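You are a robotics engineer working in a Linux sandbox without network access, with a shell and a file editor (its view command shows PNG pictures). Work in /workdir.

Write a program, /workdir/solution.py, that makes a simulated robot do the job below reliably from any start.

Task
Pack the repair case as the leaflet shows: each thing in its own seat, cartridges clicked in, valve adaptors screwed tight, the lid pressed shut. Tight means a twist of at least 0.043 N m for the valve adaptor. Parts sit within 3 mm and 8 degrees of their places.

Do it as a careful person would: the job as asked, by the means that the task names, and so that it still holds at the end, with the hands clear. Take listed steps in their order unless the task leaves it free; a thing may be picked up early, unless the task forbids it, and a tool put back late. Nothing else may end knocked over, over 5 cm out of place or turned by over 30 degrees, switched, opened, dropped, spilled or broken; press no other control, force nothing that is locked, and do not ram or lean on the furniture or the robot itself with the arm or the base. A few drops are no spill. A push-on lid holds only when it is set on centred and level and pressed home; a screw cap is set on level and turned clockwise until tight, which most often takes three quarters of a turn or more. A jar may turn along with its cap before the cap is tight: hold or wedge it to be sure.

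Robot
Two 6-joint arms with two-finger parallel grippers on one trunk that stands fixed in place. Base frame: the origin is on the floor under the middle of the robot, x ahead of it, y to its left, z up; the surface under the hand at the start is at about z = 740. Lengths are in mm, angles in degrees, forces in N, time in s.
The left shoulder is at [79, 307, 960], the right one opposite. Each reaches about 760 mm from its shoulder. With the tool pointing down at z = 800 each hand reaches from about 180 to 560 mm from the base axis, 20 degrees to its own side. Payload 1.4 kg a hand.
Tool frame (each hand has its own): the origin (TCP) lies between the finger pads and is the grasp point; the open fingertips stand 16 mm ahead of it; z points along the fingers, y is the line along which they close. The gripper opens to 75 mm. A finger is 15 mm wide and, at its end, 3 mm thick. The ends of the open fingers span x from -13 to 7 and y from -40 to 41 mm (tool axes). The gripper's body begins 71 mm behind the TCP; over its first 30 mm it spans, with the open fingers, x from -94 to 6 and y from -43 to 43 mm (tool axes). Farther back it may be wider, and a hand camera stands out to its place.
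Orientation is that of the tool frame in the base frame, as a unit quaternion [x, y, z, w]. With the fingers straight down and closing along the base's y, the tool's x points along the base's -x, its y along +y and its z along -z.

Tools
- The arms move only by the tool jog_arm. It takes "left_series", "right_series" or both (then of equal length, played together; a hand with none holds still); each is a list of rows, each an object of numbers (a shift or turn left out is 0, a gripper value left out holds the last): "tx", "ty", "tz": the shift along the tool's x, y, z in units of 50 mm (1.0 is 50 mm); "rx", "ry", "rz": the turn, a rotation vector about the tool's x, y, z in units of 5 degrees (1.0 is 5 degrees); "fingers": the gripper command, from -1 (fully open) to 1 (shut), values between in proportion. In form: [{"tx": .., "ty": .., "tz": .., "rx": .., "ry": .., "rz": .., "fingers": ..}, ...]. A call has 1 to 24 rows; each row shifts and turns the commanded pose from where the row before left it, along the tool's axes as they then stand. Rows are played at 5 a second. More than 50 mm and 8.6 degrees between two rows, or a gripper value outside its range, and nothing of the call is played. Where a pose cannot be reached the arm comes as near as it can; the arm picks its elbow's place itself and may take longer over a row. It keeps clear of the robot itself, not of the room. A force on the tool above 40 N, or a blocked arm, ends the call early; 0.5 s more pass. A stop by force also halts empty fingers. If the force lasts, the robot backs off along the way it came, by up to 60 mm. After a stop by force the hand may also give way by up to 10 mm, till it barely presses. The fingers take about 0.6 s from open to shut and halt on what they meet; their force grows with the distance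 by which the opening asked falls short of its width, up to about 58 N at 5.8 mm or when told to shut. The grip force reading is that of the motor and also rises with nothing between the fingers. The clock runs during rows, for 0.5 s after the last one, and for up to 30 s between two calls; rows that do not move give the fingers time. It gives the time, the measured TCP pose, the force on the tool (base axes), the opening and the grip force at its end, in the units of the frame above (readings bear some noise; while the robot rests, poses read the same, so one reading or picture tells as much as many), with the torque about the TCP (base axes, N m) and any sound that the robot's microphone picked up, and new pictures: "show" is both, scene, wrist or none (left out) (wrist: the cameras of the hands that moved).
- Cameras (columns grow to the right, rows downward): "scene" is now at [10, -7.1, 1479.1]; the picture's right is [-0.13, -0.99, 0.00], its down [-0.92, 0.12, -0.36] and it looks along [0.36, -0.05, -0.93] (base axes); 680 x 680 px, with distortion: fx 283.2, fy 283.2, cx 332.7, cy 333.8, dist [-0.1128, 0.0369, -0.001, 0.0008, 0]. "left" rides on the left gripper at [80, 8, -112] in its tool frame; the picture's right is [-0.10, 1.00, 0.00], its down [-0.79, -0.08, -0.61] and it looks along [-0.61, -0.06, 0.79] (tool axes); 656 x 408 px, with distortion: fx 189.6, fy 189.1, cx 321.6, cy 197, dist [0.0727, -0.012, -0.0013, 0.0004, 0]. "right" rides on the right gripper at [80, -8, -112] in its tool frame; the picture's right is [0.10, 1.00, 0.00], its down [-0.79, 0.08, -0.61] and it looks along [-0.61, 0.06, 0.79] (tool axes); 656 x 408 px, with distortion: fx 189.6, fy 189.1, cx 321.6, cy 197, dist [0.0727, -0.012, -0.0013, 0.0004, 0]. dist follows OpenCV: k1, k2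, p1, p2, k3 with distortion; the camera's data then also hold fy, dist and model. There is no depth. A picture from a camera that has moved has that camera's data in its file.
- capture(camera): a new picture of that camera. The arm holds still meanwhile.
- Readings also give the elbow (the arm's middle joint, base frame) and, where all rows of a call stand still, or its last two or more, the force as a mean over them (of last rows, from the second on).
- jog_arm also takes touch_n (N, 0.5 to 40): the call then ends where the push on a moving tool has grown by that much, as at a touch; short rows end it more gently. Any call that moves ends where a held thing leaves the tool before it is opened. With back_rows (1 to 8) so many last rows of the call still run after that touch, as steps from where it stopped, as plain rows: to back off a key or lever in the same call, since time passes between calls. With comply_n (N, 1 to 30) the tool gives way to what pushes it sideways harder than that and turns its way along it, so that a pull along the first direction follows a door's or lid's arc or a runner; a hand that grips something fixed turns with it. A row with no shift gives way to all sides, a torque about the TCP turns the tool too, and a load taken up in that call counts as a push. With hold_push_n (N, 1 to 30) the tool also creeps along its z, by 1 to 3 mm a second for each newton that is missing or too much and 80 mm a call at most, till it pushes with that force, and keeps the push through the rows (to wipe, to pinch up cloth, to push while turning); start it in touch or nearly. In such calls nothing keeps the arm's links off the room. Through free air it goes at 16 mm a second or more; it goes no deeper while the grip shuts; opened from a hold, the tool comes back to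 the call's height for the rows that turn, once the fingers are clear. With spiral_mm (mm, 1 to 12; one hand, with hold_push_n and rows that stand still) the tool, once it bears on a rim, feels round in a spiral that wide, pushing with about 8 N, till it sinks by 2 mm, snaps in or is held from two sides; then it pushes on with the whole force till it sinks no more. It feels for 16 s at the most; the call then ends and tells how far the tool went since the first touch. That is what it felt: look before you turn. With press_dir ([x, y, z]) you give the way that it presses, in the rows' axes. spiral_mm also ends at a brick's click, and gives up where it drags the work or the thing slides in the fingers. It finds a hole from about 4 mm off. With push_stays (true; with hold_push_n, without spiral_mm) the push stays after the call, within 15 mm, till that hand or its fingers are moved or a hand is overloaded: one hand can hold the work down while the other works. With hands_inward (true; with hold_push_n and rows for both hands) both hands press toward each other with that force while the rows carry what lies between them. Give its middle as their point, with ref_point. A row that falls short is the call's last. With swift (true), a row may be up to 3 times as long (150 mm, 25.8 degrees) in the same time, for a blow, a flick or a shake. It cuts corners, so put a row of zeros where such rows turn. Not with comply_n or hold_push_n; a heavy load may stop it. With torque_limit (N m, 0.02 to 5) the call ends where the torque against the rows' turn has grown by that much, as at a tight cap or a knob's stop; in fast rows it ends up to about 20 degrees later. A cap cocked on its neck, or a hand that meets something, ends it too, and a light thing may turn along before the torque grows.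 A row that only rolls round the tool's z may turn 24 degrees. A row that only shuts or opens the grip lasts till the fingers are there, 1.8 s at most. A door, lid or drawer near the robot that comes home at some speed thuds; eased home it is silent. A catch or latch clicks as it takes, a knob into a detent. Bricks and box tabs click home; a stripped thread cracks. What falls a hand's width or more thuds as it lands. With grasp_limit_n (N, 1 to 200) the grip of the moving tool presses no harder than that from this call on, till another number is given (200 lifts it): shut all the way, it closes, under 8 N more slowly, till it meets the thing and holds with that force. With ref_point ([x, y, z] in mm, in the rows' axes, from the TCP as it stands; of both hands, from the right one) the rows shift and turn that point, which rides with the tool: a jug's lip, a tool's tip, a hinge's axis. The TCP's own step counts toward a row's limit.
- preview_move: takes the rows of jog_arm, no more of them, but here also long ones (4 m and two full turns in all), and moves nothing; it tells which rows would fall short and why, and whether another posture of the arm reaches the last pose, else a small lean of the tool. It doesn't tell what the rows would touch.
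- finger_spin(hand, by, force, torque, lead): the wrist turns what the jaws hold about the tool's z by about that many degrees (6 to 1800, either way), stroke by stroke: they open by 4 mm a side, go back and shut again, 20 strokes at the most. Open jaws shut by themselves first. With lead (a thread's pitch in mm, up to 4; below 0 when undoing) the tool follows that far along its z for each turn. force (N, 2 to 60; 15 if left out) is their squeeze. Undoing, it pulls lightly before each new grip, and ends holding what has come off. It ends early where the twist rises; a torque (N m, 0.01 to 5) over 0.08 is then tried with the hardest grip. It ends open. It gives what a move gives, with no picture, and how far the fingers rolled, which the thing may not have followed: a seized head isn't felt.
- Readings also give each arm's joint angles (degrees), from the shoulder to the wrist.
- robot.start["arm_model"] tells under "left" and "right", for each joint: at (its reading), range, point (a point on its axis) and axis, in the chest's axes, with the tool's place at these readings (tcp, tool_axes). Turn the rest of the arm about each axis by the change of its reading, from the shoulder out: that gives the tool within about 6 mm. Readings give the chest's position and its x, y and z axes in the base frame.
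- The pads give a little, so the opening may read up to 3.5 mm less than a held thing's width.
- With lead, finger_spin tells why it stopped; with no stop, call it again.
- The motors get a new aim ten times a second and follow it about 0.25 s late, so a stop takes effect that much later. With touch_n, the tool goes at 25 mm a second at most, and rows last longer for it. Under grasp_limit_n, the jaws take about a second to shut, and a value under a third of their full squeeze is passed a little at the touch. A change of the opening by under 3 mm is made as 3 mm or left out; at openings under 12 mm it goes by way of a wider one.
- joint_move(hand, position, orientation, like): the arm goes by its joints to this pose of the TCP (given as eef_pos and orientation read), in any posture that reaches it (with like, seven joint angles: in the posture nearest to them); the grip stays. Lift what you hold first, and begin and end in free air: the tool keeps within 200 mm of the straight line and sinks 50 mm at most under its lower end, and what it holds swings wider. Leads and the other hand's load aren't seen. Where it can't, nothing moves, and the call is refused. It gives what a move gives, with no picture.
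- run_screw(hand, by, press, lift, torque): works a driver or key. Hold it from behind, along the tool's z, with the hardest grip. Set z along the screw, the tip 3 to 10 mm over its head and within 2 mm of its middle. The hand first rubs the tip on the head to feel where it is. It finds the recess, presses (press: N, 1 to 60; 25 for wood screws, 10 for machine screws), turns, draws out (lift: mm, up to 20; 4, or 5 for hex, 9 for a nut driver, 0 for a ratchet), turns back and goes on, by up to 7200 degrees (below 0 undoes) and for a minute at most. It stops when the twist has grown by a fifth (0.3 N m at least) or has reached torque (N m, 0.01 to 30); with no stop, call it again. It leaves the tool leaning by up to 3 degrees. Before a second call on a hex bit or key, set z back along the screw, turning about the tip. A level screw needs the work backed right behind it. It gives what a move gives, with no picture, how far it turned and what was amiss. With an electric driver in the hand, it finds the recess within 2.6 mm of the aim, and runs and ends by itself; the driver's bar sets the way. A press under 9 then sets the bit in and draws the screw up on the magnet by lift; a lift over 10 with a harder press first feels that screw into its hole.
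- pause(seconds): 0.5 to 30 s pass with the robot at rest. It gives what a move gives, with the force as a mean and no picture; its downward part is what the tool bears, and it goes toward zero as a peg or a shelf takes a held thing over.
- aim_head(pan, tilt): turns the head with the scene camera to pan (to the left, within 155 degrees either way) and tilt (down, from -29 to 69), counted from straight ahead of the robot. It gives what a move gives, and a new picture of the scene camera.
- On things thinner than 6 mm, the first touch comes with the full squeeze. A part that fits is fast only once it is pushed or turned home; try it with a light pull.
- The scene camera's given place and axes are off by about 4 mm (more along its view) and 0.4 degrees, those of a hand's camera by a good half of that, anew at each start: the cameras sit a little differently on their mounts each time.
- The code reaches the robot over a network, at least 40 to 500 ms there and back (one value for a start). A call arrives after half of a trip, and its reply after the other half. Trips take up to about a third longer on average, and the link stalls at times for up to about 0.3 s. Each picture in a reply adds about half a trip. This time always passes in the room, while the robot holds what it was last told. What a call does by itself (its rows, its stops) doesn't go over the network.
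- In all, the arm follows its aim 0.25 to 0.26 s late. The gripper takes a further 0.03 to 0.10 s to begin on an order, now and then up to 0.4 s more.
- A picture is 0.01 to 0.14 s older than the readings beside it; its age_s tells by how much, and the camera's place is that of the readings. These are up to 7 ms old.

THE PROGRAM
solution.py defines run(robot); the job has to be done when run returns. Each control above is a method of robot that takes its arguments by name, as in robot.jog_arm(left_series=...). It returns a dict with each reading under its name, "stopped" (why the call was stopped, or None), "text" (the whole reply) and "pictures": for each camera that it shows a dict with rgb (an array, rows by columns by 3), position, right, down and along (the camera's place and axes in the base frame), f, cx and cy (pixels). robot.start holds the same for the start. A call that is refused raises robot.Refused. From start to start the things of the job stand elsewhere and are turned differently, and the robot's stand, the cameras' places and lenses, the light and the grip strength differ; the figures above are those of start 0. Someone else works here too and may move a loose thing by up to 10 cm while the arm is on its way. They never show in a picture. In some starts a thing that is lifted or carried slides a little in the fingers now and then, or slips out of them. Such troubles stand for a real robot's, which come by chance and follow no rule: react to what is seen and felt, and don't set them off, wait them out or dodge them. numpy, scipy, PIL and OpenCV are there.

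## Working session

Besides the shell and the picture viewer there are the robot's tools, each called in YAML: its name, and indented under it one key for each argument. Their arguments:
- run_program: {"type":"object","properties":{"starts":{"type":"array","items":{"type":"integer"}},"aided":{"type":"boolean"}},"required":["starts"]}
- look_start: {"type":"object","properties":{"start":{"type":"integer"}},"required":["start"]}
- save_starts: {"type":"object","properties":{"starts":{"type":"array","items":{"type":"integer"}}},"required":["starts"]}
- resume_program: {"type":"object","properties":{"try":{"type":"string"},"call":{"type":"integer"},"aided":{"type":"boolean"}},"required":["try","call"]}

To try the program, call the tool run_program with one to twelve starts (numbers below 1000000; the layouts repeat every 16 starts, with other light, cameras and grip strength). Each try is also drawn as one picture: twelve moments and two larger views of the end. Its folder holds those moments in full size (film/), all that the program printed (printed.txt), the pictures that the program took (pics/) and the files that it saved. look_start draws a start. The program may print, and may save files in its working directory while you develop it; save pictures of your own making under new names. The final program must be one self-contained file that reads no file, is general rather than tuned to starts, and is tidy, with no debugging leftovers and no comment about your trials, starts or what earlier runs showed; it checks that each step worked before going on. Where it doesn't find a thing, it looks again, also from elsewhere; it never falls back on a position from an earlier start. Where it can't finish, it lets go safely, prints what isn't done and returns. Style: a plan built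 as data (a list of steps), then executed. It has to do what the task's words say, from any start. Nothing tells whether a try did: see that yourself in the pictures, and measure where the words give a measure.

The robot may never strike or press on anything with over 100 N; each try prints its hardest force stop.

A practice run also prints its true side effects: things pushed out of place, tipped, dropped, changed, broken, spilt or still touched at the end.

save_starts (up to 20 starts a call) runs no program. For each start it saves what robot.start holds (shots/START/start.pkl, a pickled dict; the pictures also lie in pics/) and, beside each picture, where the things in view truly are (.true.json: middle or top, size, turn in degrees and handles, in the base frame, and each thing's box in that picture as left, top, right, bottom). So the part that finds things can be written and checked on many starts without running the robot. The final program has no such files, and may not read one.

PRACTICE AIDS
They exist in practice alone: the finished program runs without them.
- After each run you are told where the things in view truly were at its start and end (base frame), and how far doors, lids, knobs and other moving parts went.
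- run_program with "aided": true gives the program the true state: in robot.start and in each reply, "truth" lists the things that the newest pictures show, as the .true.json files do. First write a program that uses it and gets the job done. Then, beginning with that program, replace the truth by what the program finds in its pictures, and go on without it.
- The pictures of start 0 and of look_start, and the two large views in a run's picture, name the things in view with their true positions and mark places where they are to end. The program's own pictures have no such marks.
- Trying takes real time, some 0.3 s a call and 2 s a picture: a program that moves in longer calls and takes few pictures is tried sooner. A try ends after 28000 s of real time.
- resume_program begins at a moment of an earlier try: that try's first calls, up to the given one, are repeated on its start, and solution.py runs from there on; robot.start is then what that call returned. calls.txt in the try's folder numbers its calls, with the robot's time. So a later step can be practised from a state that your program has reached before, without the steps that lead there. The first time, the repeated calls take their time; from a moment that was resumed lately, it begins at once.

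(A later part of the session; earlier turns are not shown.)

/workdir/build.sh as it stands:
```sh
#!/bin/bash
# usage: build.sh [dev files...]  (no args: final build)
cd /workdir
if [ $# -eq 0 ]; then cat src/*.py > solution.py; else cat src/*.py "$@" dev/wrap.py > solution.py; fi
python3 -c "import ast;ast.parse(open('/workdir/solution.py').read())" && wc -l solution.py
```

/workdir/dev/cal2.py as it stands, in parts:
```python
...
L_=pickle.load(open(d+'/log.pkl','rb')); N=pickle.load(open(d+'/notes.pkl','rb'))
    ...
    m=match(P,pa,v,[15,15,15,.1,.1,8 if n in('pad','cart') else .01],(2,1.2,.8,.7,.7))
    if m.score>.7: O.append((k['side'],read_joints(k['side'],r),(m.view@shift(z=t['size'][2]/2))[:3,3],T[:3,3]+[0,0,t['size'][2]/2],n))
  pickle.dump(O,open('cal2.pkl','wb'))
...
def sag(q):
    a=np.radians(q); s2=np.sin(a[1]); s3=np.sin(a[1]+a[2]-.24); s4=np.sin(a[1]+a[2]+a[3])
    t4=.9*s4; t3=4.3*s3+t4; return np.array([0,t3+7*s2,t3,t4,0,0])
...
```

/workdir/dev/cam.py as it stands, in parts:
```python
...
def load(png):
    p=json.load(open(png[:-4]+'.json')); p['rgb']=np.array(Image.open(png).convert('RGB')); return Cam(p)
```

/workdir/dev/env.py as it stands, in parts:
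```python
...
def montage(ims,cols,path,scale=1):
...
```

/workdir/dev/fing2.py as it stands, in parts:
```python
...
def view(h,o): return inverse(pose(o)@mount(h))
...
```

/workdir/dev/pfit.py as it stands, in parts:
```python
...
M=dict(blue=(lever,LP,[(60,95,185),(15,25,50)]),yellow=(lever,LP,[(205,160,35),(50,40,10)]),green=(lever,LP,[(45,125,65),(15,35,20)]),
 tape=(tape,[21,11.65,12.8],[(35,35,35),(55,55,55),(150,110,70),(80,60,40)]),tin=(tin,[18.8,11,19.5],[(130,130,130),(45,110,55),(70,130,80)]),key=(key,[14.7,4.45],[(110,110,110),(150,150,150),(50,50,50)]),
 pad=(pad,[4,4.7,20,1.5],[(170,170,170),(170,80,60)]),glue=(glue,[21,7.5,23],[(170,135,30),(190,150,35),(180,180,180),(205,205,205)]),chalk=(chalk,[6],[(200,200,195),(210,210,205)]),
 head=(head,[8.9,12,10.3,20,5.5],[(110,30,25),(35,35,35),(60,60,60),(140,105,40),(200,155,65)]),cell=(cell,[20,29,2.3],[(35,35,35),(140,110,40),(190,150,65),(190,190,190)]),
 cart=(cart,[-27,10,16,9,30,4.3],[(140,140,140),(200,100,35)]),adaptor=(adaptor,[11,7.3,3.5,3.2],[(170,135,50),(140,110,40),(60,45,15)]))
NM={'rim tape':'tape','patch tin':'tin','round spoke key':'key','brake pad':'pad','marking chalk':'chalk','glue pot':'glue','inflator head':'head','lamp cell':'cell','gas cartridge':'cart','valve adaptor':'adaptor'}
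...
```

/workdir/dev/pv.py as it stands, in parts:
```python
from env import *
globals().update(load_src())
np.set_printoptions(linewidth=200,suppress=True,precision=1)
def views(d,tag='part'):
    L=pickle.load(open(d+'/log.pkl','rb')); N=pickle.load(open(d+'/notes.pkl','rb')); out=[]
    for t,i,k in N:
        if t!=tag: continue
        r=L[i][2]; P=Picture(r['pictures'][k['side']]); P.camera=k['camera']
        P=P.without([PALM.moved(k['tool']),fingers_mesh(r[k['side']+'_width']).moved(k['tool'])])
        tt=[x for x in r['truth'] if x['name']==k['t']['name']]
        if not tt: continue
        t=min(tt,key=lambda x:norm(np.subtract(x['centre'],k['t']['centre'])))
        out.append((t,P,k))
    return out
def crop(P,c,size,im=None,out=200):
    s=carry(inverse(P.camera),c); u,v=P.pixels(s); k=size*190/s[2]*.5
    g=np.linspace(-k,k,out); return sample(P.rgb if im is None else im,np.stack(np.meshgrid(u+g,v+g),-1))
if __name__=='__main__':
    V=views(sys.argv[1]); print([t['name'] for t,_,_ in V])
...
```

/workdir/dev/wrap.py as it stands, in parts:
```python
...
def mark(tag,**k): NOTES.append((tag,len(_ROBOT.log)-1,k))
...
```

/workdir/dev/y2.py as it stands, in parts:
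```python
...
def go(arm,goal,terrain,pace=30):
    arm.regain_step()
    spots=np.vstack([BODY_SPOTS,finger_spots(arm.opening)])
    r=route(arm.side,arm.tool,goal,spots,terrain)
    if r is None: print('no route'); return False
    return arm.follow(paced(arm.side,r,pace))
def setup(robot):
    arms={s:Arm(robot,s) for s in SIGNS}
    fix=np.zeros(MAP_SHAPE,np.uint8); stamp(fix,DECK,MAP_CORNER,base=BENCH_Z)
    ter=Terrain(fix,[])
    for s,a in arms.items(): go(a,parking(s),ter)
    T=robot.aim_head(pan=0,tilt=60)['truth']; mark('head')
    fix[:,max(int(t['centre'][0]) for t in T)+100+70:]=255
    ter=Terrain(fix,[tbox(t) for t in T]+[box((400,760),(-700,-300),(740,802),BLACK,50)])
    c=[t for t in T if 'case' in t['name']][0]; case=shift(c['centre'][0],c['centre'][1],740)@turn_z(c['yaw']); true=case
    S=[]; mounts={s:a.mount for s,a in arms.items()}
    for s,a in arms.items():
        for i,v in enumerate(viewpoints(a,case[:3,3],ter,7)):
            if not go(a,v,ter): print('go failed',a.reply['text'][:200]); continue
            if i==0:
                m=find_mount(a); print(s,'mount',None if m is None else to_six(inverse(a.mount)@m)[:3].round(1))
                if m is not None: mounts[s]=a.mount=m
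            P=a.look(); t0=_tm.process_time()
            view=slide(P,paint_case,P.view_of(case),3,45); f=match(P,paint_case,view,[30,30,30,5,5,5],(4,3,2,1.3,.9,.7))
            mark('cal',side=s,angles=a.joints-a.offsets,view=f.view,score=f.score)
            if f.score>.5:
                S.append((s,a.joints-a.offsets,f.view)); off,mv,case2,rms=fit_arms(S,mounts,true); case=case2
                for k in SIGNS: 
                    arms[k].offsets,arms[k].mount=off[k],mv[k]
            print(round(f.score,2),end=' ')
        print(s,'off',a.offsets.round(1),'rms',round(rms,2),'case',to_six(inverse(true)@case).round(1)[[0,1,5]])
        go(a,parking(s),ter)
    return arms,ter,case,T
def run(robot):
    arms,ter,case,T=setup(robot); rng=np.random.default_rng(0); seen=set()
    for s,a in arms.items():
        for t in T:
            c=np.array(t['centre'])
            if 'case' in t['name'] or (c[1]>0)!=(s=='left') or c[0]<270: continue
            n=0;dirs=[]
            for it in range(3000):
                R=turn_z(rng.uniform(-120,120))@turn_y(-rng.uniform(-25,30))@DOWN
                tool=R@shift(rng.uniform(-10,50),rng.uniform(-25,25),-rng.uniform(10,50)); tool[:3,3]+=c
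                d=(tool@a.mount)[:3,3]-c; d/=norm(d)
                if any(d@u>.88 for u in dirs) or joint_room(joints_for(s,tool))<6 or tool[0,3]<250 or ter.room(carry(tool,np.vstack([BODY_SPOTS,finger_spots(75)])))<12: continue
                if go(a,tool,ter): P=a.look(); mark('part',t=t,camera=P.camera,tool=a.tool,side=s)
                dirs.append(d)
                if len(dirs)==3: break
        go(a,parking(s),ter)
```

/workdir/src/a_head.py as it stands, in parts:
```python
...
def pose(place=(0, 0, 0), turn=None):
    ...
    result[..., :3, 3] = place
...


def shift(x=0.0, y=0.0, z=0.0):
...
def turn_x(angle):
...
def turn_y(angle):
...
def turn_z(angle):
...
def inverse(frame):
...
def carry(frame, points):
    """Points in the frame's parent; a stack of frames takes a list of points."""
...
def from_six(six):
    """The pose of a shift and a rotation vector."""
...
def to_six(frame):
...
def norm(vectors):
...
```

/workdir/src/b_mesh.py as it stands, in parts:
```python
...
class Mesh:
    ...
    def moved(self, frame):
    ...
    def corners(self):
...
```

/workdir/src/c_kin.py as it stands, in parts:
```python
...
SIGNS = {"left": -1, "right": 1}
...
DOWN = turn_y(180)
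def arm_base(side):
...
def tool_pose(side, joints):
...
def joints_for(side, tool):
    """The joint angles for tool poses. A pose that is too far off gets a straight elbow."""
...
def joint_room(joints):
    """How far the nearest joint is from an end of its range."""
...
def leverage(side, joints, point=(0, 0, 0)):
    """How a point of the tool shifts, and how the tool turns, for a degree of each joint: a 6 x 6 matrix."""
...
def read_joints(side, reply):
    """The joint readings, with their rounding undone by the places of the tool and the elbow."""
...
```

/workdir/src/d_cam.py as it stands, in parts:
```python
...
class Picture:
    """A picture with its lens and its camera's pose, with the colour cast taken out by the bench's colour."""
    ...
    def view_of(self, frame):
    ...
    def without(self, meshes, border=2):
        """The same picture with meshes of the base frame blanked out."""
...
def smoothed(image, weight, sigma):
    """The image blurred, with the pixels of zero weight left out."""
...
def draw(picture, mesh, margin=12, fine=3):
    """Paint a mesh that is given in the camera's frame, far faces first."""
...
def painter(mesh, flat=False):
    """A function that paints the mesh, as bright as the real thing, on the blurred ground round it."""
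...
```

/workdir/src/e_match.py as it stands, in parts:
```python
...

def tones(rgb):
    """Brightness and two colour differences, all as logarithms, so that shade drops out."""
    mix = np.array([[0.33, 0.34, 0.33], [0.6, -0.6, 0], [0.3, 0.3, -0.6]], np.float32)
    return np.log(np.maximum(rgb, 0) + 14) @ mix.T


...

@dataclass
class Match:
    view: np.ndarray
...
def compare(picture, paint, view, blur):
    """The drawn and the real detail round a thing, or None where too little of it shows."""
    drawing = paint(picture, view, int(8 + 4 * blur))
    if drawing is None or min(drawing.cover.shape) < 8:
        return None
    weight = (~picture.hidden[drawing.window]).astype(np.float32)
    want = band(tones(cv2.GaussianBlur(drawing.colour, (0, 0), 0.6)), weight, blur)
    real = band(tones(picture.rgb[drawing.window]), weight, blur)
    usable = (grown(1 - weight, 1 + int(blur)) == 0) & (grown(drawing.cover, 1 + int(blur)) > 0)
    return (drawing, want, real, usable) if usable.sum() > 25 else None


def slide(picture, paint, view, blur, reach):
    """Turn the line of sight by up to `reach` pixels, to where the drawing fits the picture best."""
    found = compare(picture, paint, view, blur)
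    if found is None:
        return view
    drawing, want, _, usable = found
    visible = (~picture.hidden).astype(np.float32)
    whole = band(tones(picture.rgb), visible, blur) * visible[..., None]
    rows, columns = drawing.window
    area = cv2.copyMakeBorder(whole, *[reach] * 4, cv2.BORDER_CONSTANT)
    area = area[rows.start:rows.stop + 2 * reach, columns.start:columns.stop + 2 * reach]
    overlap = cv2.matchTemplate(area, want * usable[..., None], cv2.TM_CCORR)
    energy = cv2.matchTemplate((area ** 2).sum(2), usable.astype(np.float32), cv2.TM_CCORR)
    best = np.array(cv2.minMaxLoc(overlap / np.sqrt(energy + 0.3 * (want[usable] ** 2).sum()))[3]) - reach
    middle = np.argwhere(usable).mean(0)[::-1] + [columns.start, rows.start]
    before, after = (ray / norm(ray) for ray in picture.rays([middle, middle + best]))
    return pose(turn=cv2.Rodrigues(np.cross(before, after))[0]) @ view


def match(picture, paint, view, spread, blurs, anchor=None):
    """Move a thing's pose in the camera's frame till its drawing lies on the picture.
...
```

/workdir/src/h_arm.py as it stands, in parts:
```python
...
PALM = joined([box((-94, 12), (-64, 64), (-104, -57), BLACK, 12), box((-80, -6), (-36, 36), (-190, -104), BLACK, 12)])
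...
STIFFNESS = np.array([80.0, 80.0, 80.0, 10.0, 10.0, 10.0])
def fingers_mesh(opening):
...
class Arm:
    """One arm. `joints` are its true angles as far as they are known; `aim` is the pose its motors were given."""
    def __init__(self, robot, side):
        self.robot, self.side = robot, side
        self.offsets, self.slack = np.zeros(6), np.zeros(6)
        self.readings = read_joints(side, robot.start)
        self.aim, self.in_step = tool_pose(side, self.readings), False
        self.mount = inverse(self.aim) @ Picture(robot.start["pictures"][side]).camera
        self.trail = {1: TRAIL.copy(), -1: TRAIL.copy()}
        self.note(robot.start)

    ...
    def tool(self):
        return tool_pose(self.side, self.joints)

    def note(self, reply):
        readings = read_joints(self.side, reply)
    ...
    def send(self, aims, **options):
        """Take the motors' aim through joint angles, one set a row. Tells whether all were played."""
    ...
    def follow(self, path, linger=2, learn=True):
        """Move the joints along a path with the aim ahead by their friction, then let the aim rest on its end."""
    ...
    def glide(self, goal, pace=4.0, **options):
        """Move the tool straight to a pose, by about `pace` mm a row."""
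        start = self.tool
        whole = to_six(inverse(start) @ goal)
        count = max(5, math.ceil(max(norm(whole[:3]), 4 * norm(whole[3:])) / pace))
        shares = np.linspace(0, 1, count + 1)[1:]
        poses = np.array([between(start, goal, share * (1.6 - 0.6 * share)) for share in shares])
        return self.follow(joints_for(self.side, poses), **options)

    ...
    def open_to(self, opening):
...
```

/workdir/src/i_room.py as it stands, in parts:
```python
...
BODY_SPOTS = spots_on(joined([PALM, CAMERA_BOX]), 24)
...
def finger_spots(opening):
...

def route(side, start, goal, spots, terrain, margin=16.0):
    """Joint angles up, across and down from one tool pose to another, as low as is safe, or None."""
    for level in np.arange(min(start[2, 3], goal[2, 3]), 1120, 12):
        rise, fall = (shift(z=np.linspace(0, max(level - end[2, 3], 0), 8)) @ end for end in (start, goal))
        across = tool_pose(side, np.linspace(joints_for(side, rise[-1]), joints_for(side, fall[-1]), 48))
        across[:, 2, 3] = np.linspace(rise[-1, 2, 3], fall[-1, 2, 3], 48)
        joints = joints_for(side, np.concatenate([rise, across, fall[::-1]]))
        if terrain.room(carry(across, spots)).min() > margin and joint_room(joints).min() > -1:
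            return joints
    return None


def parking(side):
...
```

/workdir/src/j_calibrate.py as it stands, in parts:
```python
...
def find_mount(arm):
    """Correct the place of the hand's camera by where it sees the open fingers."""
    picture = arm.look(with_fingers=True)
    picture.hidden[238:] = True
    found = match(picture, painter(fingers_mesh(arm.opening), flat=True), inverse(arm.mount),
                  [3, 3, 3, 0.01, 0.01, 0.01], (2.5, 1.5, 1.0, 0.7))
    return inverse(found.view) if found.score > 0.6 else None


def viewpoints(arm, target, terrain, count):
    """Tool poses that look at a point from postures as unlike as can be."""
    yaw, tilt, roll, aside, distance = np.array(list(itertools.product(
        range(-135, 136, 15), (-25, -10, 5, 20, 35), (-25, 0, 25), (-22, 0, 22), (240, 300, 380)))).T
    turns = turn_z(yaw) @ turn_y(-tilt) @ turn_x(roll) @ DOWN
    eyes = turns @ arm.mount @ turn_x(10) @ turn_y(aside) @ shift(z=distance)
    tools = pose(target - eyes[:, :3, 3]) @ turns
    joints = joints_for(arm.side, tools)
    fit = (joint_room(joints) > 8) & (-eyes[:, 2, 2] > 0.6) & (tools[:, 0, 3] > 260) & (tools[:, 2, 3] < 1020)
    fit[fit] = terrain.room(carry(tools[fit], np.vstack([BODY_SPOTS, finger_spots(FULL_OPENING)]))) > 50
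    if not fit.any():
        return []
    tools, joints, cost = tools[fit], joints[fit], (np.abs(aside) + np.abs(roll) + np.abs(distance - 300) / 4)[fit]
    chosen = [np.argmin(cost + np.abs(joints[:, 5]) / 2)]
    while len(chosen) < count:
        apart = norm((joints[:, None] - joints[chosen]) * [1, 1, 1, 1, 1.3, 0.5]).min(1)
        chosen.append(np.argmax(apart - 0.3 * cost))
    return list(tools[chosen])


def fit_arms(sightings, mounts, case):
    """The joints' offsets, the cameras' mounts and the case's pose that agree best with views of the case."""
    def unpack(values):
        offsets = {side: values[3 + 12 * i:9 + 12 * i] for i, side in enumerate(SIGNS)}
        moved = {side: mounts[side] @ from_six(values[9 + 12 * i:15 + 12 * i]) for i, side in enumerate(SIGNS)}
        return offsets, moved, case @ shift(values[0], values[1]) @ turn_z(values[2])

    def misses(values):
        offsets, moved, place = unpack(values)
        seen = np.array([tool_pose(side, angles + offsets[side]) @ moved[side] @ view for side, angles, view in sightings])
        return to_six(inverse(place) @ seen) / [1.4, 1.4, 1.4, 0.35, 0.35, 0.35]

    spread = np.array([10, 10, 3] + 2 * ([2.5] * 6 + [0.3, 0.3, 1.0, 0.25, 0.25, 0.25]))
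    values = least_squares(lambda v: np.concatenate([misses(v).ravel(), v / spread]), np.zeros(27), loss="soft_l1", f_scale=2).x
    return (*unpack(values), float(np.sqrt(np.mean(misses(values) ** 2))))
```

```bash
cd /workdir/dev && cat > cal3.py <<'E'
exec(open('cal2.py').read().split('for s in SIGNS:\n    SS')[0])
def FK(s,a,G):
    sg=SIGNS[s]
    return pose(arm_base(s))@G[0]@turn_z(sg*a[0])@shift(20)@G[1]@turn_y(a[1])@shift(0,0,264)@G[2]@turn_y(a[2])@shift(-60,0,245)@G[3]@turn_y(a[3])@shift(0,0,74)@G[4]@turn_x(sg*(a[4]-90))@G[5]@turn_z(sg*a[5])@shift(44,0,166.3)
SD=dict(off=[2.5]*6,mount=[2,2,4,.25,.25,.25],sag=[.3]*6,gain=[.04]*6,g1=[.05],sin=[2]*6,cos=[2]*6,base=[10,10,10],tilt=[1,1],geo=[2,2,2,.5,.5,.5]*6)
for s in SIGNS:
    SS=[x for x in S if x[0]==s]; OO=[x for x in O if x[0]==s]
    for use in (['g1'],['gain'],['sin','cos'],['base','tilt'],['geo'],['gain','sag'],['gain','base']):
        keys=['off','mount']+use; sd=np.concatenate([SD[k] for k in keys])
        def un(v):
            P={k:np.zeros(len(x)) for k,x in SD.items()}; i=0
            for k in keys: P[k]=v[i:i+len(SD[k])]; i+=len(SD[k])
            return P
        def miss(v):
            P=un(v); G=[from_six(g) for g in P['geo'].reshape(6,6)]; G[0]=G[0]@from_six([*P['base'],*P['tilt'],0]); Mt=M0[s]@from_six(P['mount'])
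            def cam(a):
                r=np.radians(a); b=a+P['off']+P['sag']*sag(a)+P['gain']*(a-[0,40,80,40,90,0])+P['sin']*np.sin(r)+P['cos']*np.cos(r); b[0]+=P['g1'][0]*a[0]
                return FK(s,b,G)@Mt
            A=np.array([to_six(inverse(true)@cam(a)@w) for _,a,w in SS]); B=[]
            for _,a,p,w,n in OO:
                q=carry(inverse(cam(a)),w); B.append([*(p/norm(p)*norm(q)-q)[:2],norm(p)-norm(q)])
            return A,np.array(B)
        def res(v):
            v=v*sd; A,B=miss(v); return np.r_[(A/[1.4,1.4,1.4,.35,.35,.35]).ravel(),(B/[1.2,1.2,15]).ravel(),v/sd]
        v=least_squares(res,np.zeros(len(sd)),loss='soft_l1',max_nfev=25).x*sd; A,B=miss(v); P=un(v)
        print(s,use,'case',np.sqrt((A**2).mean(0)),'parts',B.mean(0),B.std(0),P['off'],P['mount'][:3],[P[k]*(100 if k[0]=='g' else 1) for k in use if k!='geo'])
E
python3 cal3.py
```

```text
left ['g1'] case [2.4 1.6 3.  0.6 0.3 0.2] parts [-0.5 -0.3  6.5] [2.5 1.8 5.1] [ 0.1 -0.5  2.1 -3.3  0.4  1.7] [-0.1  4.9 -3. ] [array([1.3])]
left ['gain'] case [0.9 2.1 1.  0.5 0.3 0.2] parts [-0.2 -0.2  7.5] [1.3 1.1 5.2] [ 0.1 -1.5  3.4 -4.   0.4  1.8] [-0.2  3.5  0.2] [array([ 1.5, -0.5, -1.8,  0.1, -0.2,  0. ])]
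left ['sin', 'cos'] case [0.8 1.7 0.9 0.4 0.3 0.1] parts [-0.1 -0.1  7.6] [1.2 1.  5.3] [ 0.8 -0.   3.9 -4.   1.6  1.8] [-0.2  3.6  0.1] [array([ 0.6, -1.4, -0.4,  0. , -1.2,  0. ]), array([-0.7, -0.8,  1. , -0.5,  0.1,  0. ])]
left ['base', 'tilt'] case [0.8 1.5 0.5 0.1 0.1 0.2] parts [-0.  -0.1  5.8] [1.  0.7 5.3] [-0.1  1.8 -0.6 -2.7 -0.4  1.3] [-0.1  4.6 -1.9] [array([-12.6,   1.5,   0.4]), array([ 0.1, -1. ])]
left ['geo'] case [0.6 1.3 0.5 0.1 0.1 0.1] parts [-0.1 -0.1  5.6] [0.8 0.7 5.4] [ 0.1  0.7 -0.5 -1.8 -0.3  1.2] [-0.2  3.8 -0.8] []
left ['gain', 'sag'] case [0.8 2.2 0.9 0.4 0.3 0.2] parts [-0.2 -0.2  7.8] [1.2 1.1 5.3] [ 0.1  0.1  3.6 -4.2  0.5  1.8] [-0.2  3.9  0. ] [array([ 1.5,  0.6, -2.4, -0.4, -0.1,  0. ]), array([ 0. , -0.2,  0. , -0.1,  0. ,  0. ])]
left ['gain', 'base'] case [0.6 1.6 1.2 0.3 0.2 0.1] parts [-0.1 -0.3  6.9] [1.  1.  5.2] [ 0.1  0.1  1.3 -3.5  0.3  1.3] [-0.3  4.  -0.3] [array([ 0.4, -1.3, -1.5, -0.4, -0.5,  0.1]), array([-7.1,  1.1,  2. ])]
right ['g1'] case [2.9 3.3 1.9 0.3 0.4 0.8] parts [-0.6  0.6  9.1] [3.4 2.9 4.4] [-0.8  1.9 -2.1  3.3 -1.  -0.4] [ 2.6 -1.2  8.3] [array([-3.2])]
right ['gain'] case [2.  3.4 1.3 0.3 0.5 0.8] parts [-0.4  0.3  9.3] [3.8 2.7 5. ] [-0.7  2.3 -2.5  3.1 -1.1 -0.5] [ 2.9 -1.1  6.8] [array([-3.3, -0.6,  0.5,  1. , -0.7, -0. ])]
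right ['sin', 'cos'] case [2.  2.6 1.3 0.3 0.6 0.8] parts [-0.6  0.4  9.3] [3.7 2.7 4.7] [-0.8  3.1 -2.6  1.5  0.1 -0.3] [ 3.  -1.3  6.5] [array([-2.2, -0.7, -0.2,  1.8, -1.2, -0. ]), array([ 0.2, -0.3, -0.4,  1.1,  0.4, -0.5])]
right ['base', 'tilt'] case [1.8 0.9 0.8 0.3 0.2 0.3] parts [ 0.7 -0.4  9.3] [3.4 1.  4.6] [-0.5  1.7 -0.4  3.2 -1.8  0.2] [2.3 1.7 5.1] [array([11.5, -3.5, -4.6]), array([-0.4, -1.2])]
right ['geo'] case [1.6 0.6 0.5 0.3 0.2 0.2] parts [ 0.7 -0.2  8.1] [3.1 0.8 4.6] [-0.6  1.2 -0.2  2.8 -1.5  0.3] [2.1 1.9 4.4] []
right ['gain', 'sag'] case [1.9 3.  1.3 0.4 0.4 0.9] parts [-0.4  0.2  9. ] [3.4 2.6 4.8] [-0.7  4.9 -0.6  2.5 -1.1 -0.4] [2.7 0.5 4.8] [array([-3.4,  0.8, -1.3,  0.4, -0. , -0.2]), array([ 0. , -0.3, -0.3, -0.1,  0. ,  0. ])]
right ['gain', 'base'] case [2.2 0.7 0.5 0.2 0.4 0.3] parts [0.6 0.  7.9] [3.2 1.6 4.1] [-0.2 -0.1  0.5  2.9 -1.4  0.3] [2.3 1.9 4.3] [array([-0.7,  0.4, -0.4, -0.1,  0.1,  0.1]), array([13.8, -5.4, -6.7])]
```

```bash
cd /workdir/dev && cat > cal4.py <<'E'
exec(open('cal2.py').read().split('for s in SIGNS:\n    SS')[0])
O=[o for o in O if o[4]!='cart']
for parts in (1,0):
  for chest in ([10,10,10,2,2,3],[.01,.01,.01,2,2,3],[.01,.01,.01,.01,2,3]):
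    sd=np.array(2*([2.5]*6+[2,2,4,.25,.25,.25])+chest)
    def miss(v):
        C=shift(z=960)@from_six(v[24:30])@shift(z=-960); P={s:v[12*i:12*i+12] for i,s in enumerate(SIGNS)}
        cam=lambda s,a:C@tool_pose(s,a+P[s][:6])@M0[s]@from_six(P[s][6:])
        A=np.array([to_six(inverse(true)@cam(s,a)@w) for s,a,w in S]); B=[]
        for s,a,p,w,n in O:
            q=carry(inverse(cam(s,a)),w); B.append([*(p/norm(p)*norm(q)-q)[:2],norm(p)-norm(q)])
        return A,np.array(B)
    def res(v):
        v=v*sd; A,B=miss(v); return np.r_[(A/[1.4,1.4,1.4,.35,.35,.35]).ravel(),parts*(B/[1.2,1.2,15]).ravel(),v/sd]
    v=least_squares(res,np.zeros(len(sd)),loss='soft_l1',max_nfev=25).x*sd; A,B=miss(v)
    print(parts,'case',np.sqrt((A**2).mean(0)),'parts',B.mean(0),B.std(0),v[:9],v[12:21],'chest',v[24:])
E
python3 cal4.py; python3 - <<'E'
import pickle
r=pickle.load(open('/workdir/shots/0/start.pkl','rb')); print([k for k in r]); print(r['arm_model']['left'] if len(str(r['arm_model']['left']))<1500 else str(r['arm_model']['left'])[:1500])
E
```

```text
1 case [1.4 1.4 0.6 0.2 0.2 0.3] parts [ 0.2 -0.1  6.7] [2.6 1.1 5.6] [ 1.8  1.8 -0.7 -2.4 -0.6  1.   0.1  5.4 -3.4] [-3.1  2.1 -0.3  2.8 -1.5 -0.2  2.3  0.9  5.7] chest [-2.4 -3.6 -4.7  0.  -1.3  2.2]
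1 case [1.5 2.1 0.7 0.2 0.2 0.3] parts [ 0.3 -0.   7.7] [3.  1.3 5.1] [ 2.1  1.8 -0.3 -2.8 -0.3  1.3 -0.1  5.  -2. ] [-3.3  1.9  0.5  2.1 -1.5 -0.4  2.7 -0.   6.5] chest [-0.  -0.  -0.  -0.1 -1.   2.1]
1 case [1.4 2.2 0.7 0.2 0.2 0.3] parts [0.2 0.  7.4] [3.1 1.2 5.1] [ 2.1  1.8 -0.2 -3.  -0.3  1.3 -0.1  4.9 -2.1] [-3.3  1.8  0.5  2.1 -1.4 -0.5  2.8  0.1  6.1] chest [-0.  -0.  -0.  -0.  -1.   2.1]
0 case [1.3 0.7 0.4 0.2 0.2 0.3] parts [-0.3 -0.3  7.8] [2.8 2.1 5.5] [ 1.6  1.7 -0.5 -2.7 -0.3  1.  -0.4  6.5 -5.9] [-2.8  1.8 -1.   3.3 -1.5 -0.3  1.8  0.1  6.4] chest [-1.7 -2.8 -5.3 -0.1 -0.9  1.9]
0 case [1.2 1.2 0.6 0.2 0.2 0.3] parts [-0.2  0.5  8. ] [3.4 2.3 5.2] [ 1.8  1.7 -0.1 -3.3 -0.1  1.3 -0.4  5.7 -4.5] [-3.   1.7 -0.5  2.8 -1.4 -0.6  2.1 -0.3  7.6] chest [-0.  -0.  -0.   0.1 -0.6  1.7]
0 case [1.2 1.2 0.6 0.2 0.2 0.3] parts [-0.2  0.3  8.2] [3.4 2.3 5.2] [ 1.8  1.7 -0.1 -3.3 -0.1  1.2 -0.4  5.8 -4.6] [-3.   1.7 -0.5  2.8 -1.4 -0.6  2.1 -0.4  7.7] chest [-0.  -0.  -0.   0.  -0.6  1.7]
['stopped', 'text', 'time_s', 'left_eef_pos', 'left_orientation', 'left_ft_force', 'left_moment', 'left_width', 'left_grip_force', 'left_joint angles', 'left_elbow', 'right_eef_pos', 'right_orientation', 'right_ft_force', 'right_moment', 'right_width', 'right_grip_force', 'right_joint angles', 'right_elbow', 'chest position', 'chest axes', 'head pan, tilt', 'pictures', 'arm_model']
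{'at': [-19.13, 7.27, 0.0, 103.11, 70.53, 90.68, -18.29], 'range': [[-148.0, 173.0], [-88.0, 118.0], [0.0, 0.0], [2.0, 175.0], [-88.0, 88.0], [2.0, 178.0], [-118.0, 118.0]], 'point': [[60.0, 300.0, -40.9], [78.9, 306.5, 0.0], [78.9, 306.5, 0.0], [110.5, 317.5, 261.9], [347.2, 399.6, 232.8], [383.4, 412.2, 158.2], [345.4, 399.4, 123.5]], 'axis': [[0.0, 0.0, -1.0], [-0.3276, 0.9448, 0.0], [0.0, 0.0, 0.0], [-0.3276, 0.9448, 0.0], [-0.3276, 0.9448, 0.0], [0.9447, 0.3276, -0.0157], [0.0187, -0.006, 0.9998]], 'slides': [False, False, False, False, False, False, False], 'tcp': [299.0, 399.6, -6.6], 'tool_axes': [[-0.9997, -0.0145, 0.0186], [-0.0144, 0.9999, 0.0063], [-0.0187, 0.006, -0.9998]]}
```

```bash
cd /workdir && python3 - <<'E'
p='/workdir/src/e_match.py'; s=open(p).read()
old=s[s.index('def tones(rgb):'):s.index('@dataclass\nclass Match')]
new='''TONES = np.array([[0.33, 0.34, 0.33], [0.6, -0.6, 0], [0.3, 0.3, -0.6]], np.float32)


def band(rgb, weight, blur):
    """The detail of an image at one scale, as brightness and two colour differences, with shade taken out."""
    fine, wide = (smoothed(rgb, weight, sigma) @ TONES.T for sigma in (blur, 2.5 * blur + 2))
    return (fine - wide) / (np.maximum(wide[..., :1], 0) + 14)


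'''
s=s.replace(old,new).replace('band(tones(cv2.GaussianBlur(drawing.colour, (0, 0), 0.6)), weight, blur)','band(cv2.GaussianBlur(drawing.colour, (0, 0), 0.8), weight, blur)').replace('band(tones(picture.rgb[drawing.window]), weight, blur)','band(picture.rgb[drawing.window], weight, blur)').replace('band(tones(picture.rgb), visible, blur)','band(picture.rgb, visible, blur)')
open(p,'w').write(s)
E
cd dev && rm cal2.pkl && sed -i "s/O.append((k\['side'\],read_joints(k\['side'\],r)/O.append((k['side'],read_joints(k['side'],r)/" cal2.py && cat > cal5.py <<'E'
exec(open('cal2.py').read().split('for s in SIGNS:\n    SS')[0])
# joints with slack
class R: start=L_[0][2]
arms={s:Arm(R,s) for s in SIGNS}; J={}
for i,(c,k,r) in enumerate(L_):
    for s in SIGNS:
        if isinstance(r,dict) and (s+'_series' in k or k.get('hand')==s): arms[s].note(r); J[i]=arms[s].joints
RAW={tuple(read_joints(k['side'],L_[i][2]).round(3)):J[i] for t,i,k in N if t=='part'}
O=[(s,RAW[tuple(a.round(3))],p,w,n) for s,a,p,w,n in O]
S2=[]
for t,i,k in N:
    if t=='cal':
        P=Picture(L_[i][2]['pictures'][k['side']]); tool=P.camera@inverse(M0[k['side']]); P=P.without([PALM.moved(tool),fingers_mesh(75).moved(tool)])
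        m=match(P,paint_case,k['view'],[30,30,30,5,5,5],(1.3,.9,.7)); print(round(m.score,2),round(norm(m.view[:3,3])-norm(k['view'][:3,3]),1),end='; '); S2.append((k['side'],k['angles'],m.view))
S=S2
sd=np.array(2*([2.5]*6+[2,2,4,.25,.25,.25])+[10,10,10,2,2,3])
def model(v):
    C=shift(z=960)@from_six(v[24:30])@shift(z=-960); P={s:v[12*i:12*i+12] for i,s in enumerate(SIGNS)}
    return lambda s,a:C@tool_pose(s,a+P[s][:6])@M0[s]@from_six(P[s][6:])
def miss(v):
    cam=model(v); A=np.array([to_six(inverse(true)@cam(s,a)@w) for s,a,w in S]); B=[]
    for s,a,p,w,n in O:
        q=carry(inverse(cam(s,a)),w); B.append([*(p/norm(p)*norm(q)-q)[:2],norm(p)-norm(q)])
    return A,np.array(B)
def res(v):
    v=v*sd; A,B=miss(v); return np.r_[(A/[1.4,1.4,1.4,.35,.35,.35]).ravel(),(B/[1.2,1.2,25]).ravel(),v/sd]
v=least_squares(res,np.zeros(len(sd)),loss='soft_l1',max_nfev=25).x*sd; A,B=miss(v)
print('\ncase',np.sqrt((A**2).mean(0)),'parts',B.mean(0),B.std(0),v[:9],v[12:21],'chest',v[24:])
print(' '.join(f'{x[4]}{b}' for x,b in zip(O,B.round(1))))
for t,i,k in N:
    if t=='part': k['camera']=model(v)(k['side'],J[i]); k['tool']=k['camera']@inverse(M0[k['side']]@from_six(v[12*(k['side']=='right')+6:][:6]))
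os.makedirs('fix13',exist_ok=True); pickle.dump(N,open('fix13/notes.pkl','wb')); os.system('ln -sf ../../runs/013_start0/log.pkl fix13/log.pkl')
E
python3 cal5.py
```

```text
0.87 -0.1; 0.9 -0.1; 0.89 -0.2; 0.89 -0.1; 0.89 0.0; 0.83 -0.1; 0.88 -0.1; 0.86 -0.1; 0.9 -0.1; 0.83 0.1; 0.88 -0.1; 0.81 -0.0; 0.84 -0.1; 0.77 -0.1; 
case [1.2 1.3 0.7 0.2 0.2 0.3] parts [ 0.3 -0.4  7.9] [3.1 1.8 5.5] [ 1.8  2.  -0.8 -2.3 -0.6  0.9  0.2  6.5 -4.1] [-3.1  2.2 -0.5  2.9 -1.6 -0.1  2.9  1.5  5.7] chest [-2.  -3.7 -5.5 -0.2 -1.3  2.3]
tape[5.6 0.3 8. ] tape[-1.1 -0.2 -1.1] tape[ 3.  -0.9  4.8] key[-3.4 -2.5 -1.6] key[ 1.8 -1.2 -4.8] pad[ 0.6 -0.6 15.7] pad[-1.1 -1.1  8.8] pad[-0.2  1.7  8.1] pad[-1.3  1.1 10.6] pad[-1.8  0.4  7.1] pad[ 0.7  0.5 13.4] chalk[-1.4  3.6  4.8] chalk[-2.  -0.8 12. ] chalk[ 1.  -1.9  8.6] glue[ 0.2 -0.2  8.4] glue[-1.   0.8 10.1] glue[ 0.  -0.5  8.7] head[-1.3  0.2 16.7] head[-1.   1.7 12.6] head[-0.4  1.7 11.4] cell[ 1.8  0.1 12. ] cell[-1.4  1.3 10. ] cell[13.3 -4.5 -5.2] cell[ 0.3 -0.2 13.1] cell[ 1.1 -1.3  6.2] cell[-1.1 -1.1 10.6] cart[-2.1 -2.9 10.2] cart[-0.3 -4.8  2.8]
```

```bash
cd /workdir/dev && cat > pfit2.py <<'E'
from pfit import *
def full(x,d): Z=np.zeros((408,656,3),'f4'); Z[d.window]=x; return Z
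def gather(dirs):
    V={}
    for d in dirs:
      for t,P,k in views(d):
        T=shift(t['centre'][0],t['centre'][1],740)@turn_z(t['yaw']); best=None
        for n in (['blue','yellow','green'] if 'lever' in t['name'] else [NM[t['name']]]):
          for fl in ((0,180) if n in('blue','yellow','green','adaptor','cart') else (0,)):
            f,p,c=M[n]; m=match(P,painter(f(p,c)),P.view_of(T@turn_z(fl)),[4,4,1,.05,.05,1],(2.5,1.5,1,.7))
            if best is None or m.score>best[0].score: best=m,n,fl
        m,n,fl=best
        if m.score>.5: V.setdefault(n,[]).append([P,m.view,P.view_of(T@turn_z(fl))])
    return V
def fit(n,V,p,c,iters=5):
    f=M[n][0]; p=np.array(p,float); p0=p.copy(); c=np.array(c,float); k=len(p)
    for it in range(iters):
        mesh=f(p,c); H=np.eye(k)/2**2; g=-(p-p0)/2**2; sc=[]; A=[]; b=[]
        for x in V:
            P,v,v0=x; m=match(P,painter(mesh),v,[4,4,1,.05,.05,1],(.8,.7),v0); x[1]=v=m.view; sc.append(m.score)
            d,want,real,us=compare(P,painter(mesh),v,.7); W=full(want,d); U=full(us[...,None]*1.,d)[...,0]>0; R=full(real,d); cols=[]
            for j in range(k+3):
                a=[]
                for h in(.4,-.4):
                    d2,w2,_,_=compare(P,painter(f(p+h*np.eye(k)[j],c) if j<k else mesh),v if j<k else v@pose(h*np.eye(3)[j-k]),.7); a.append(full(w2,d2)[U].ravel())
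                cols.append((a[0]-a[1])/.8)
            Jc=np.array(cols).T; e=(R[U]*np.sqrt((W[U]**2).sum()/(R[U]**2).sum())-W[U]).ravel(); wt=1/(1+(e/.1)**2)/.1**2/10
            h=(Jc.T*wt)@Jc; gg=(Jc.T*wt)@e; pr=np.diag([1/16,1/16,1]); h[k:,k:]+=pr; gg[k:]-=pr@to_six(inverse(v0)@v)[:3]
            s=h[:k,k:]@np.linalg.inv(h[k:,k:]); H+=h[:k,:k]-s@h[k:,:k]; g+=gg[:k]-s@gg[k:]
            base=[]
            for j in range(len(c)):
                dj=draw(P,f(p,np.eye(len(c))[j][:,None]*np.ones(3)).moved(v)); base.append(cv2.GaussianBlur(dj.colour[...,0],(0,0),.9))
            cov=cv2.GaussianBlur(dj.cover,(0,0),.9); ok=(cov>.6)&~P.hidden[dj.window]; rgb=P.rgb[dj.window]; gr=np.median(rgb[(dj.cover==0)&~P.hidden[dj.window]],0)
            A.append(np.stack(base,-1)[ok]); b.append((rgb-gr*(1-cov[...,None]))[ok]*np.sqrt(93/gr.mean()))
        p+=np.clip(np.linalg.solve(H,g),-1.5,1.5); A=np.vstack(A); c=np.clip(np.linalg.solve(A.T@A+.5*np.eye(len(c)),A.T@np.vstack(b)+.5*c),8,255)
    print(n,len(V),np.round(sc,2).tolist(),'p',p.round(1).tolist(),'c',c.round().astype(int).tolist(),flush=True); return p,c
if __name__=='__main__':
    V=gather(sys.argv[1:]); ims=[]
    for n,v in V.items():
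        p,c=fit(n,v,*M[n][1:]); mesh=M[n][0](p,c); cen=(mesh.corners().max(0)+mesh.corners().min(0))/2; sz=np.ptp(mesh.corners(),axis=0).max()*1.1+18
        for P,view,_ in v[:3]:
            d=painter(mesh)(P,view,12); s=P.rgb.copy(); s[d.window]=cv2.GaussianBlur(d.colour,(0,0),.8); w=carry(P.camera@view,cen); ims+=[crop(P,w,sz,None,150),crop(P,w,sz,s,150)]
    montage(ims,12,'../v/a.png')
E
time python3 pfit2.py fix13
```

```text
blue 3 [0.75, 0.49, 0.88] p [6.4, -28.8, 29.6, 4.2, 10.7, 45.7, 4.6, -41.7, 3.1] c [[54, 79, 130], [27, 41, 61]]
yellow 3 [0.91, 0.85, 0.88] p [6.3, -29.4, 30.3, 4.3, 9.9, 45.9, 4.4, -41.9, 3.0] c [[163, 128, 43], [52, 40, 11]]
green 2 [0.81, 0.64] p [6.9, -29.7, 29.5, 5.0, 11.5, 46.9, 5.9, -41.7, 3.3] c [[43, 101, 61], [21, 82, 32]]
tape 3 [0.91, 0.95, 0.9] p [20.7, 12.0, 13.0] c [[33, 34, 36], [45, 44, 45], [168, 128, 96], [90, 65, 44]]
tin 2 [0.5, 0.59] p [17.4, 16.2, 19.3] c [[81, 105, 97], [8, 46, 8], [80, 113, 85]]
key 2 [0.71, 0.73] p [15.0, 4.2] c [[69, 83, 80], [155, 154, 154], [8, 8, 8]]
pad 6 [0.86, 0.87, 0.73, 0.85, 0.86, 0.86] p [6.9, 4.6, 19.6, 2.4] c [[127, 132, 135], [139, 71, 56]]
chalk 3 [0.9, 0.84, 0.84] p [5.6] c [[179, 178, 171], [189, 182, 177]]
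glue 3 [0.91, 0.94, 0.92] p [19.8, 6.8, 21.6] c [[125, 100, 23], [157, 123, 42], [184, 174, 158], [203, 196, 193]]
head 3 [0.96, 0.95, 0.87] p [8.3, 14.1, 9.9, 21.6, 5.0] c [[46, 11, 8], [12, 17, 15], [52, 49, 49], [58, 44, 8], [204, 163, 83]]
cell 6 [0.9, 0.94, 0.89, 0.95, 0.9, 0.93] p [19.0, 27.9, 1.8] c [[22, 29, 26], [100, 89, 34], [156, 128, 65], [165, 160, 158]]
cart 4 [0.59, 0.72, 0.72, 0.68] p [-22.4, 9.7, 15.8, 9.9, 29.1, 2.8] c [[135, 133, 129], [148, 76, 27]]
real	0m22.372s
user	0m22.345s
sys	0m0.107s
```

View /workdir/v/a.png

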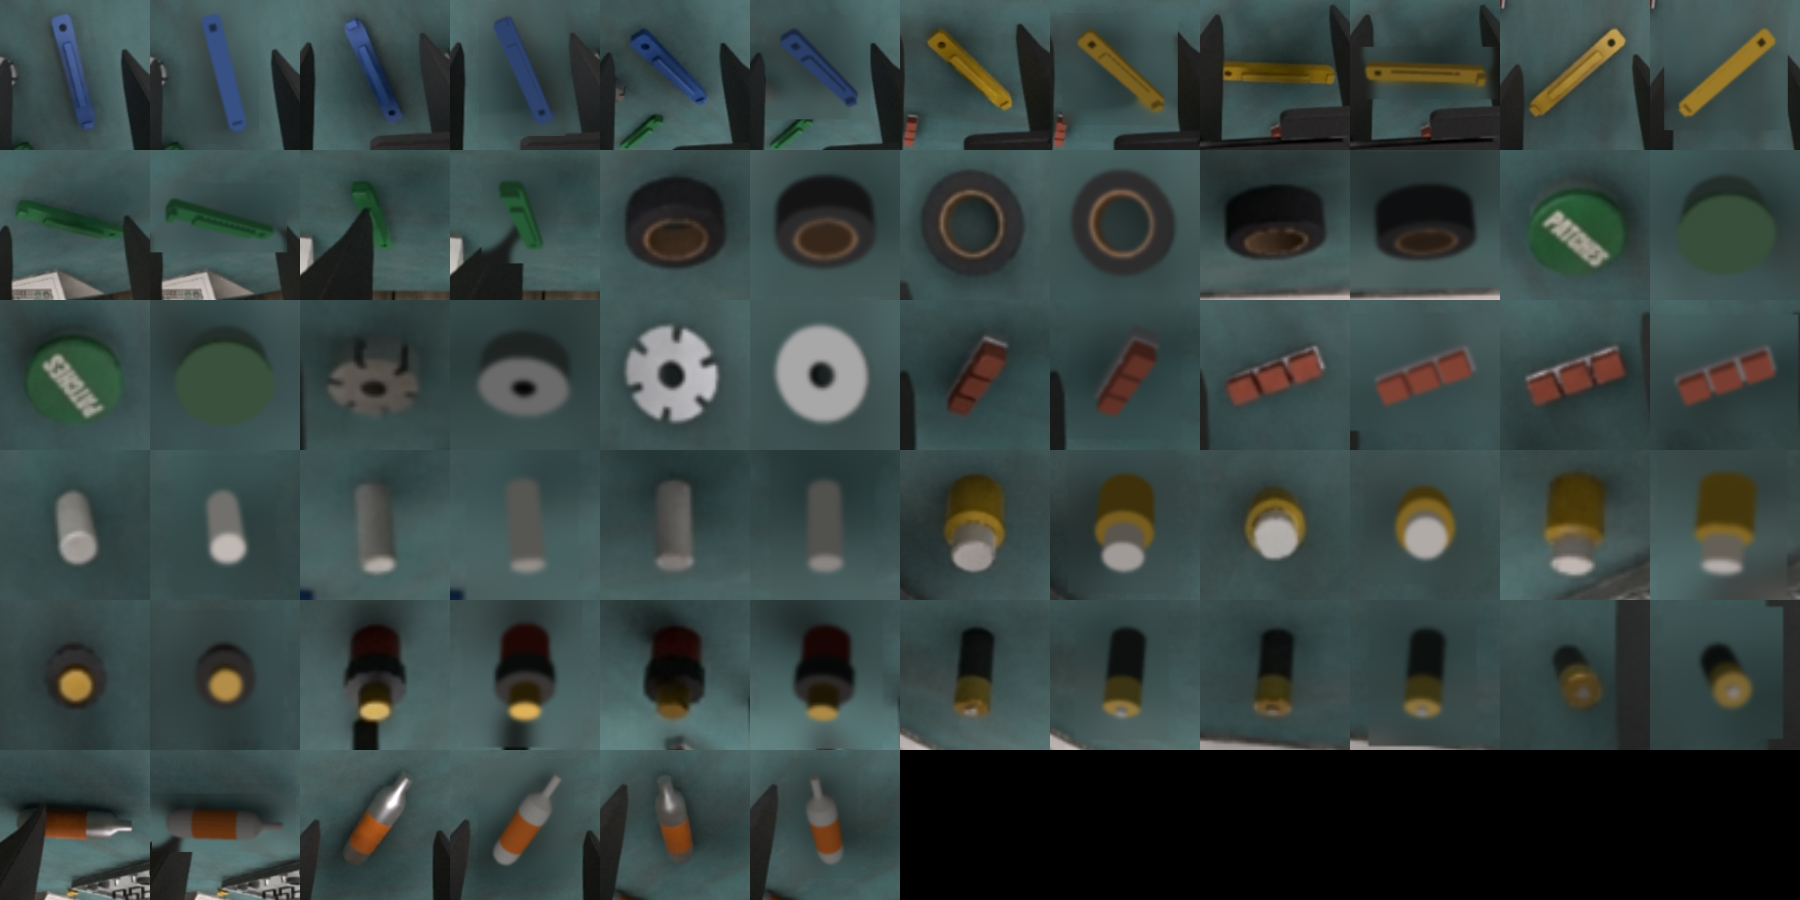

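```bash
cd /workdir
python3 - <<'E'
p='/workdir/src/h_arm.py'; s=open(p).read()
s=s.replace('''        self.offsets, self.slack = np.zeros(6), np.zeros(6)
''','''        self.offsets, self.slack = np.zeros(6), np.zeros(6)
        self.chest, self.frame = np.eye(4), np.eye(4)
''')
s=s.replace('''        return tool_pose(self.side, self.joints)

    def note''','''        return self.tool_at(self.joints)

    def tool_at(self, joints):
        return self.frame @ tool_pose(self.side, joints)

    def solve(self, tools):
        return joints_for(self.side, inverse(self.frame) @ tools)

    def note''')
s=s.replace("return self.follow(joints_for(self.side, poses), **options)","return self.follow(self.solve(poses), **options)")
open(p,'w').write(s)
p='/workdir/src/i_room.py'; s=open(p).read()
s=s.replace('''def route(side, start, goal, spots, terrain, margin=16.0):
    """Joint angles up, across and down from one tool pose to another, as low as is safe, or None."""
''','''def route(arm, goal, spots, terrain, margin=22.0):
    """Joint angles up, across and down to a tool pose, as low as is safe, or None."""
    start = arm.tool
''')
s=s.replace("across = tool_pose(side, np.linspace(joints_for(side, rise[-1]), joints_for(side, fall[-1]), 48))","across = arm.tool_at(np.linspace(arm.solve(rise[-1]), arm.solve(fall[-1]), 48))")
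s=s.replace("joints = joints_for(side, np.concatenate([rise, across, fall[::-1]]))","joints = arm.solve(np.concatenate([rise, across, fall[::-1]]))")
open(p,'w').write(s)
p='/workdir/src/j_calibrate.py'; s=open(p).read()
s=s.replace("[3, 3, 3, 0.01, 0.01, 0.01]","[4, 4, 4, 0.01, 0.01, 0.01]").replace("joints = joints_for(arm.side, tools)","joints = arm.solve(tools)")
s=s[:s.index('def fit_arms')]+'''def fit_arms(arms, sightings, mounts, case):
    """Give the arms the offsets, chest and camera mounts that agree best with their views of the case.

    Returns the case's pose.
    """
    def apply(values):
        chest = shift(z=960) @ from_six(values[3:9]) @ shift(z=-960)
        for arm, own in zip(arms, values[9:].reshape(2, 12)):
            arm.chest, arm.frame, arm.offsets, arm.mount = chest, chest, own[:6], mounts[arm] @ from_six(own[6:])
        return case @ shift(values[0], values[1]) @ turn_z(values[2])

    def misses(scaled):
        place = apply(scaled * spread)
        seen = np.array([arm.tool_at(angles + arm.offsets) @ arm.mount @ view for arm, angles, view in sightings])
        return np.concatenate([(to_six(inverse(place) @ seen) / [1.4, 1.4, 1.0, 0.25, 0.25, 0.3]).ravel(), scaled])

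    spread = np.array([4, 4, 0.7] + [3, 3, 3, 1, 1, 1.5] + 2 * ([2.0] * 6 + [0.3, 0.3, 1.0, 0.25, 0.25, 0.25]))
    return apply(least_squares(misses, np.zeros(len(spread)), loss="soft_l1", f_scale=2.5).x * spread)


'''
open(p,'w').write(s)
s=open('/workdir/dev/y2.py').read()
s=s[:s.index('def run(robot):')]
s=s.replace("r=route(arm.side,arm.tool,goal,spots,terrain)","r=route(arm,goal,spots,terrain)")
s=s.replace("mounts={s:a.mount for s,a in arms.items()}","mounts={a:a.mount for s,a in arms.items()}").replace("mounts[s]=a.mount=m","mounts[a]=a.mount=m")
s=s[:s.index("                S.append")]+'''                S.append((a,a.joints-a.offsets,f.view)); case=fit_arms(list(arms.values()),S,mounts,true)
            print(round(f.score,2),end=' ')
        print(s,'off',a.offsets.round(1),'chest',to_six(shift(z=-960)@a.chest@shift(z=960)).round(1),'case',to_six(inverse(true)@case).round(1)[[0,1,5]])
        go(a,parking(s),ter)
    return arms,ter,case,T
'''
open('/workdir/dev/ylib.py','w').write(s)
E
cat > dev/y3.py <<'E'
np.set_printoptions(linewidth=200,suppress=True,precision=1)
def rep(a,tag):
    r=a.reply; s=a.side; lag=joints_for(s,a.aim)-a.readings
    mark(tag,side=s,lag=lag,q=a.joints,tool=a.tool,step=a.in_step)
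    print(tag,'z',round(a.tool[2,3]-740,1),'xy',a.tool[:2,3],'lag',lag,'F',np.array(r[s+'_ft_force']),r['stopped'] or '')
def run(robot):
    arms,ter,case,T=setup(robot); a=arms['left']
    P0=shift(400,400,740)
    go(a,P0@shift(z=50)@DOWN,ter); a.open_to(0)
    a.glide(P0@shift(z=6)@DOWN); rep(a,'touch'); q=a.joints
    J=leverage('left',q,(0,0,15))
    for F in(5,10,20,30):
        dq=np.degrees(J[:3].T@[0,0,-F]*57.3/1000/STIFFNESS)
        a.send([q+dq]*4); rep(a,'F%d'%F)
    a.send([q]*3); rep(a,'relax'); q=a.joints
    for j,d in((3,4),(3,-4),(4,4),(4,-4),(0,2),(0,-2),(5,6),(5,-6)):
        dq=np.degrees(J[:3].T@[0,0,-22]*57.3/1000/STIFFNESS); a.send([q+dq]*3)
        a.send([q+dq+d*np.eye(6)[j]]*4); rep(a,'j%d%+d'%(j+1,d))
    a.send([q]*3); a.glide(P0@shift(z=60)@DOWN)
    for name,R,p in(('fwd58',turn_y(-58),(560,430)),('fwd72',turn_y(-72),(600,430)),('back45',turn_z(90)@turn_y(50),(450,420)),('side60',turn_z(90)@turn_x(60),(600,430)),('side75',turn_z(90)@turn_x(75),(630,430))):
        G=shift(*p,740)@R@DOWN; low=carry(G,np.vstack([BODY_SPOTS,finger_spots(0)]))[:,2].min()-740; G=shift(z=-low)@G
        print(name,'expect z',round(-low,1),joint_room(a.solve(G)).round())
        if joint_room(a.solve(G))<1: continue
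        go(a,shift(z=35)@G,ter); 
        a.glide(shift(z=-22)@G); rep(a,name); print('   model low',round(carry(a.tool,BODY_SPOTS)[:,2].min()-740,1),round(carry(a.tool,finger_spots(0))[:,2].min()-740,1),'turn',to_six(inverse(G)@a.tool)[3:]); a.send([a.joints]); a.glide(shift(z=50)@G)
    go(a,parking('left'),ter); a=arms['right']
    G=case@shift(0,15,70)@turn_z(90)@DOWN; go(a,G,ter); a.open_to(0)
    G=case@shift(0,-81,16+4.5+3)@turn_z(90)@DOWN; G=shift(8)@G
    G=case@shift(15,-68,16+4.5+2)@turn_z(90)@DOWN
    go(a,shift(z=30)@G,ter); a.glide(G); rep(a,'in')
    for k in range(1,5):
        a.glide(shift(y=-30*k)@G,learn=False); rep(a,'drag')
    a.glide(shift(z=60)@a.tool); go(a,parking('right'),ter)
E
./build.sh dev/ylib.py dev/y3.py
```

```text
917 solution.py
```

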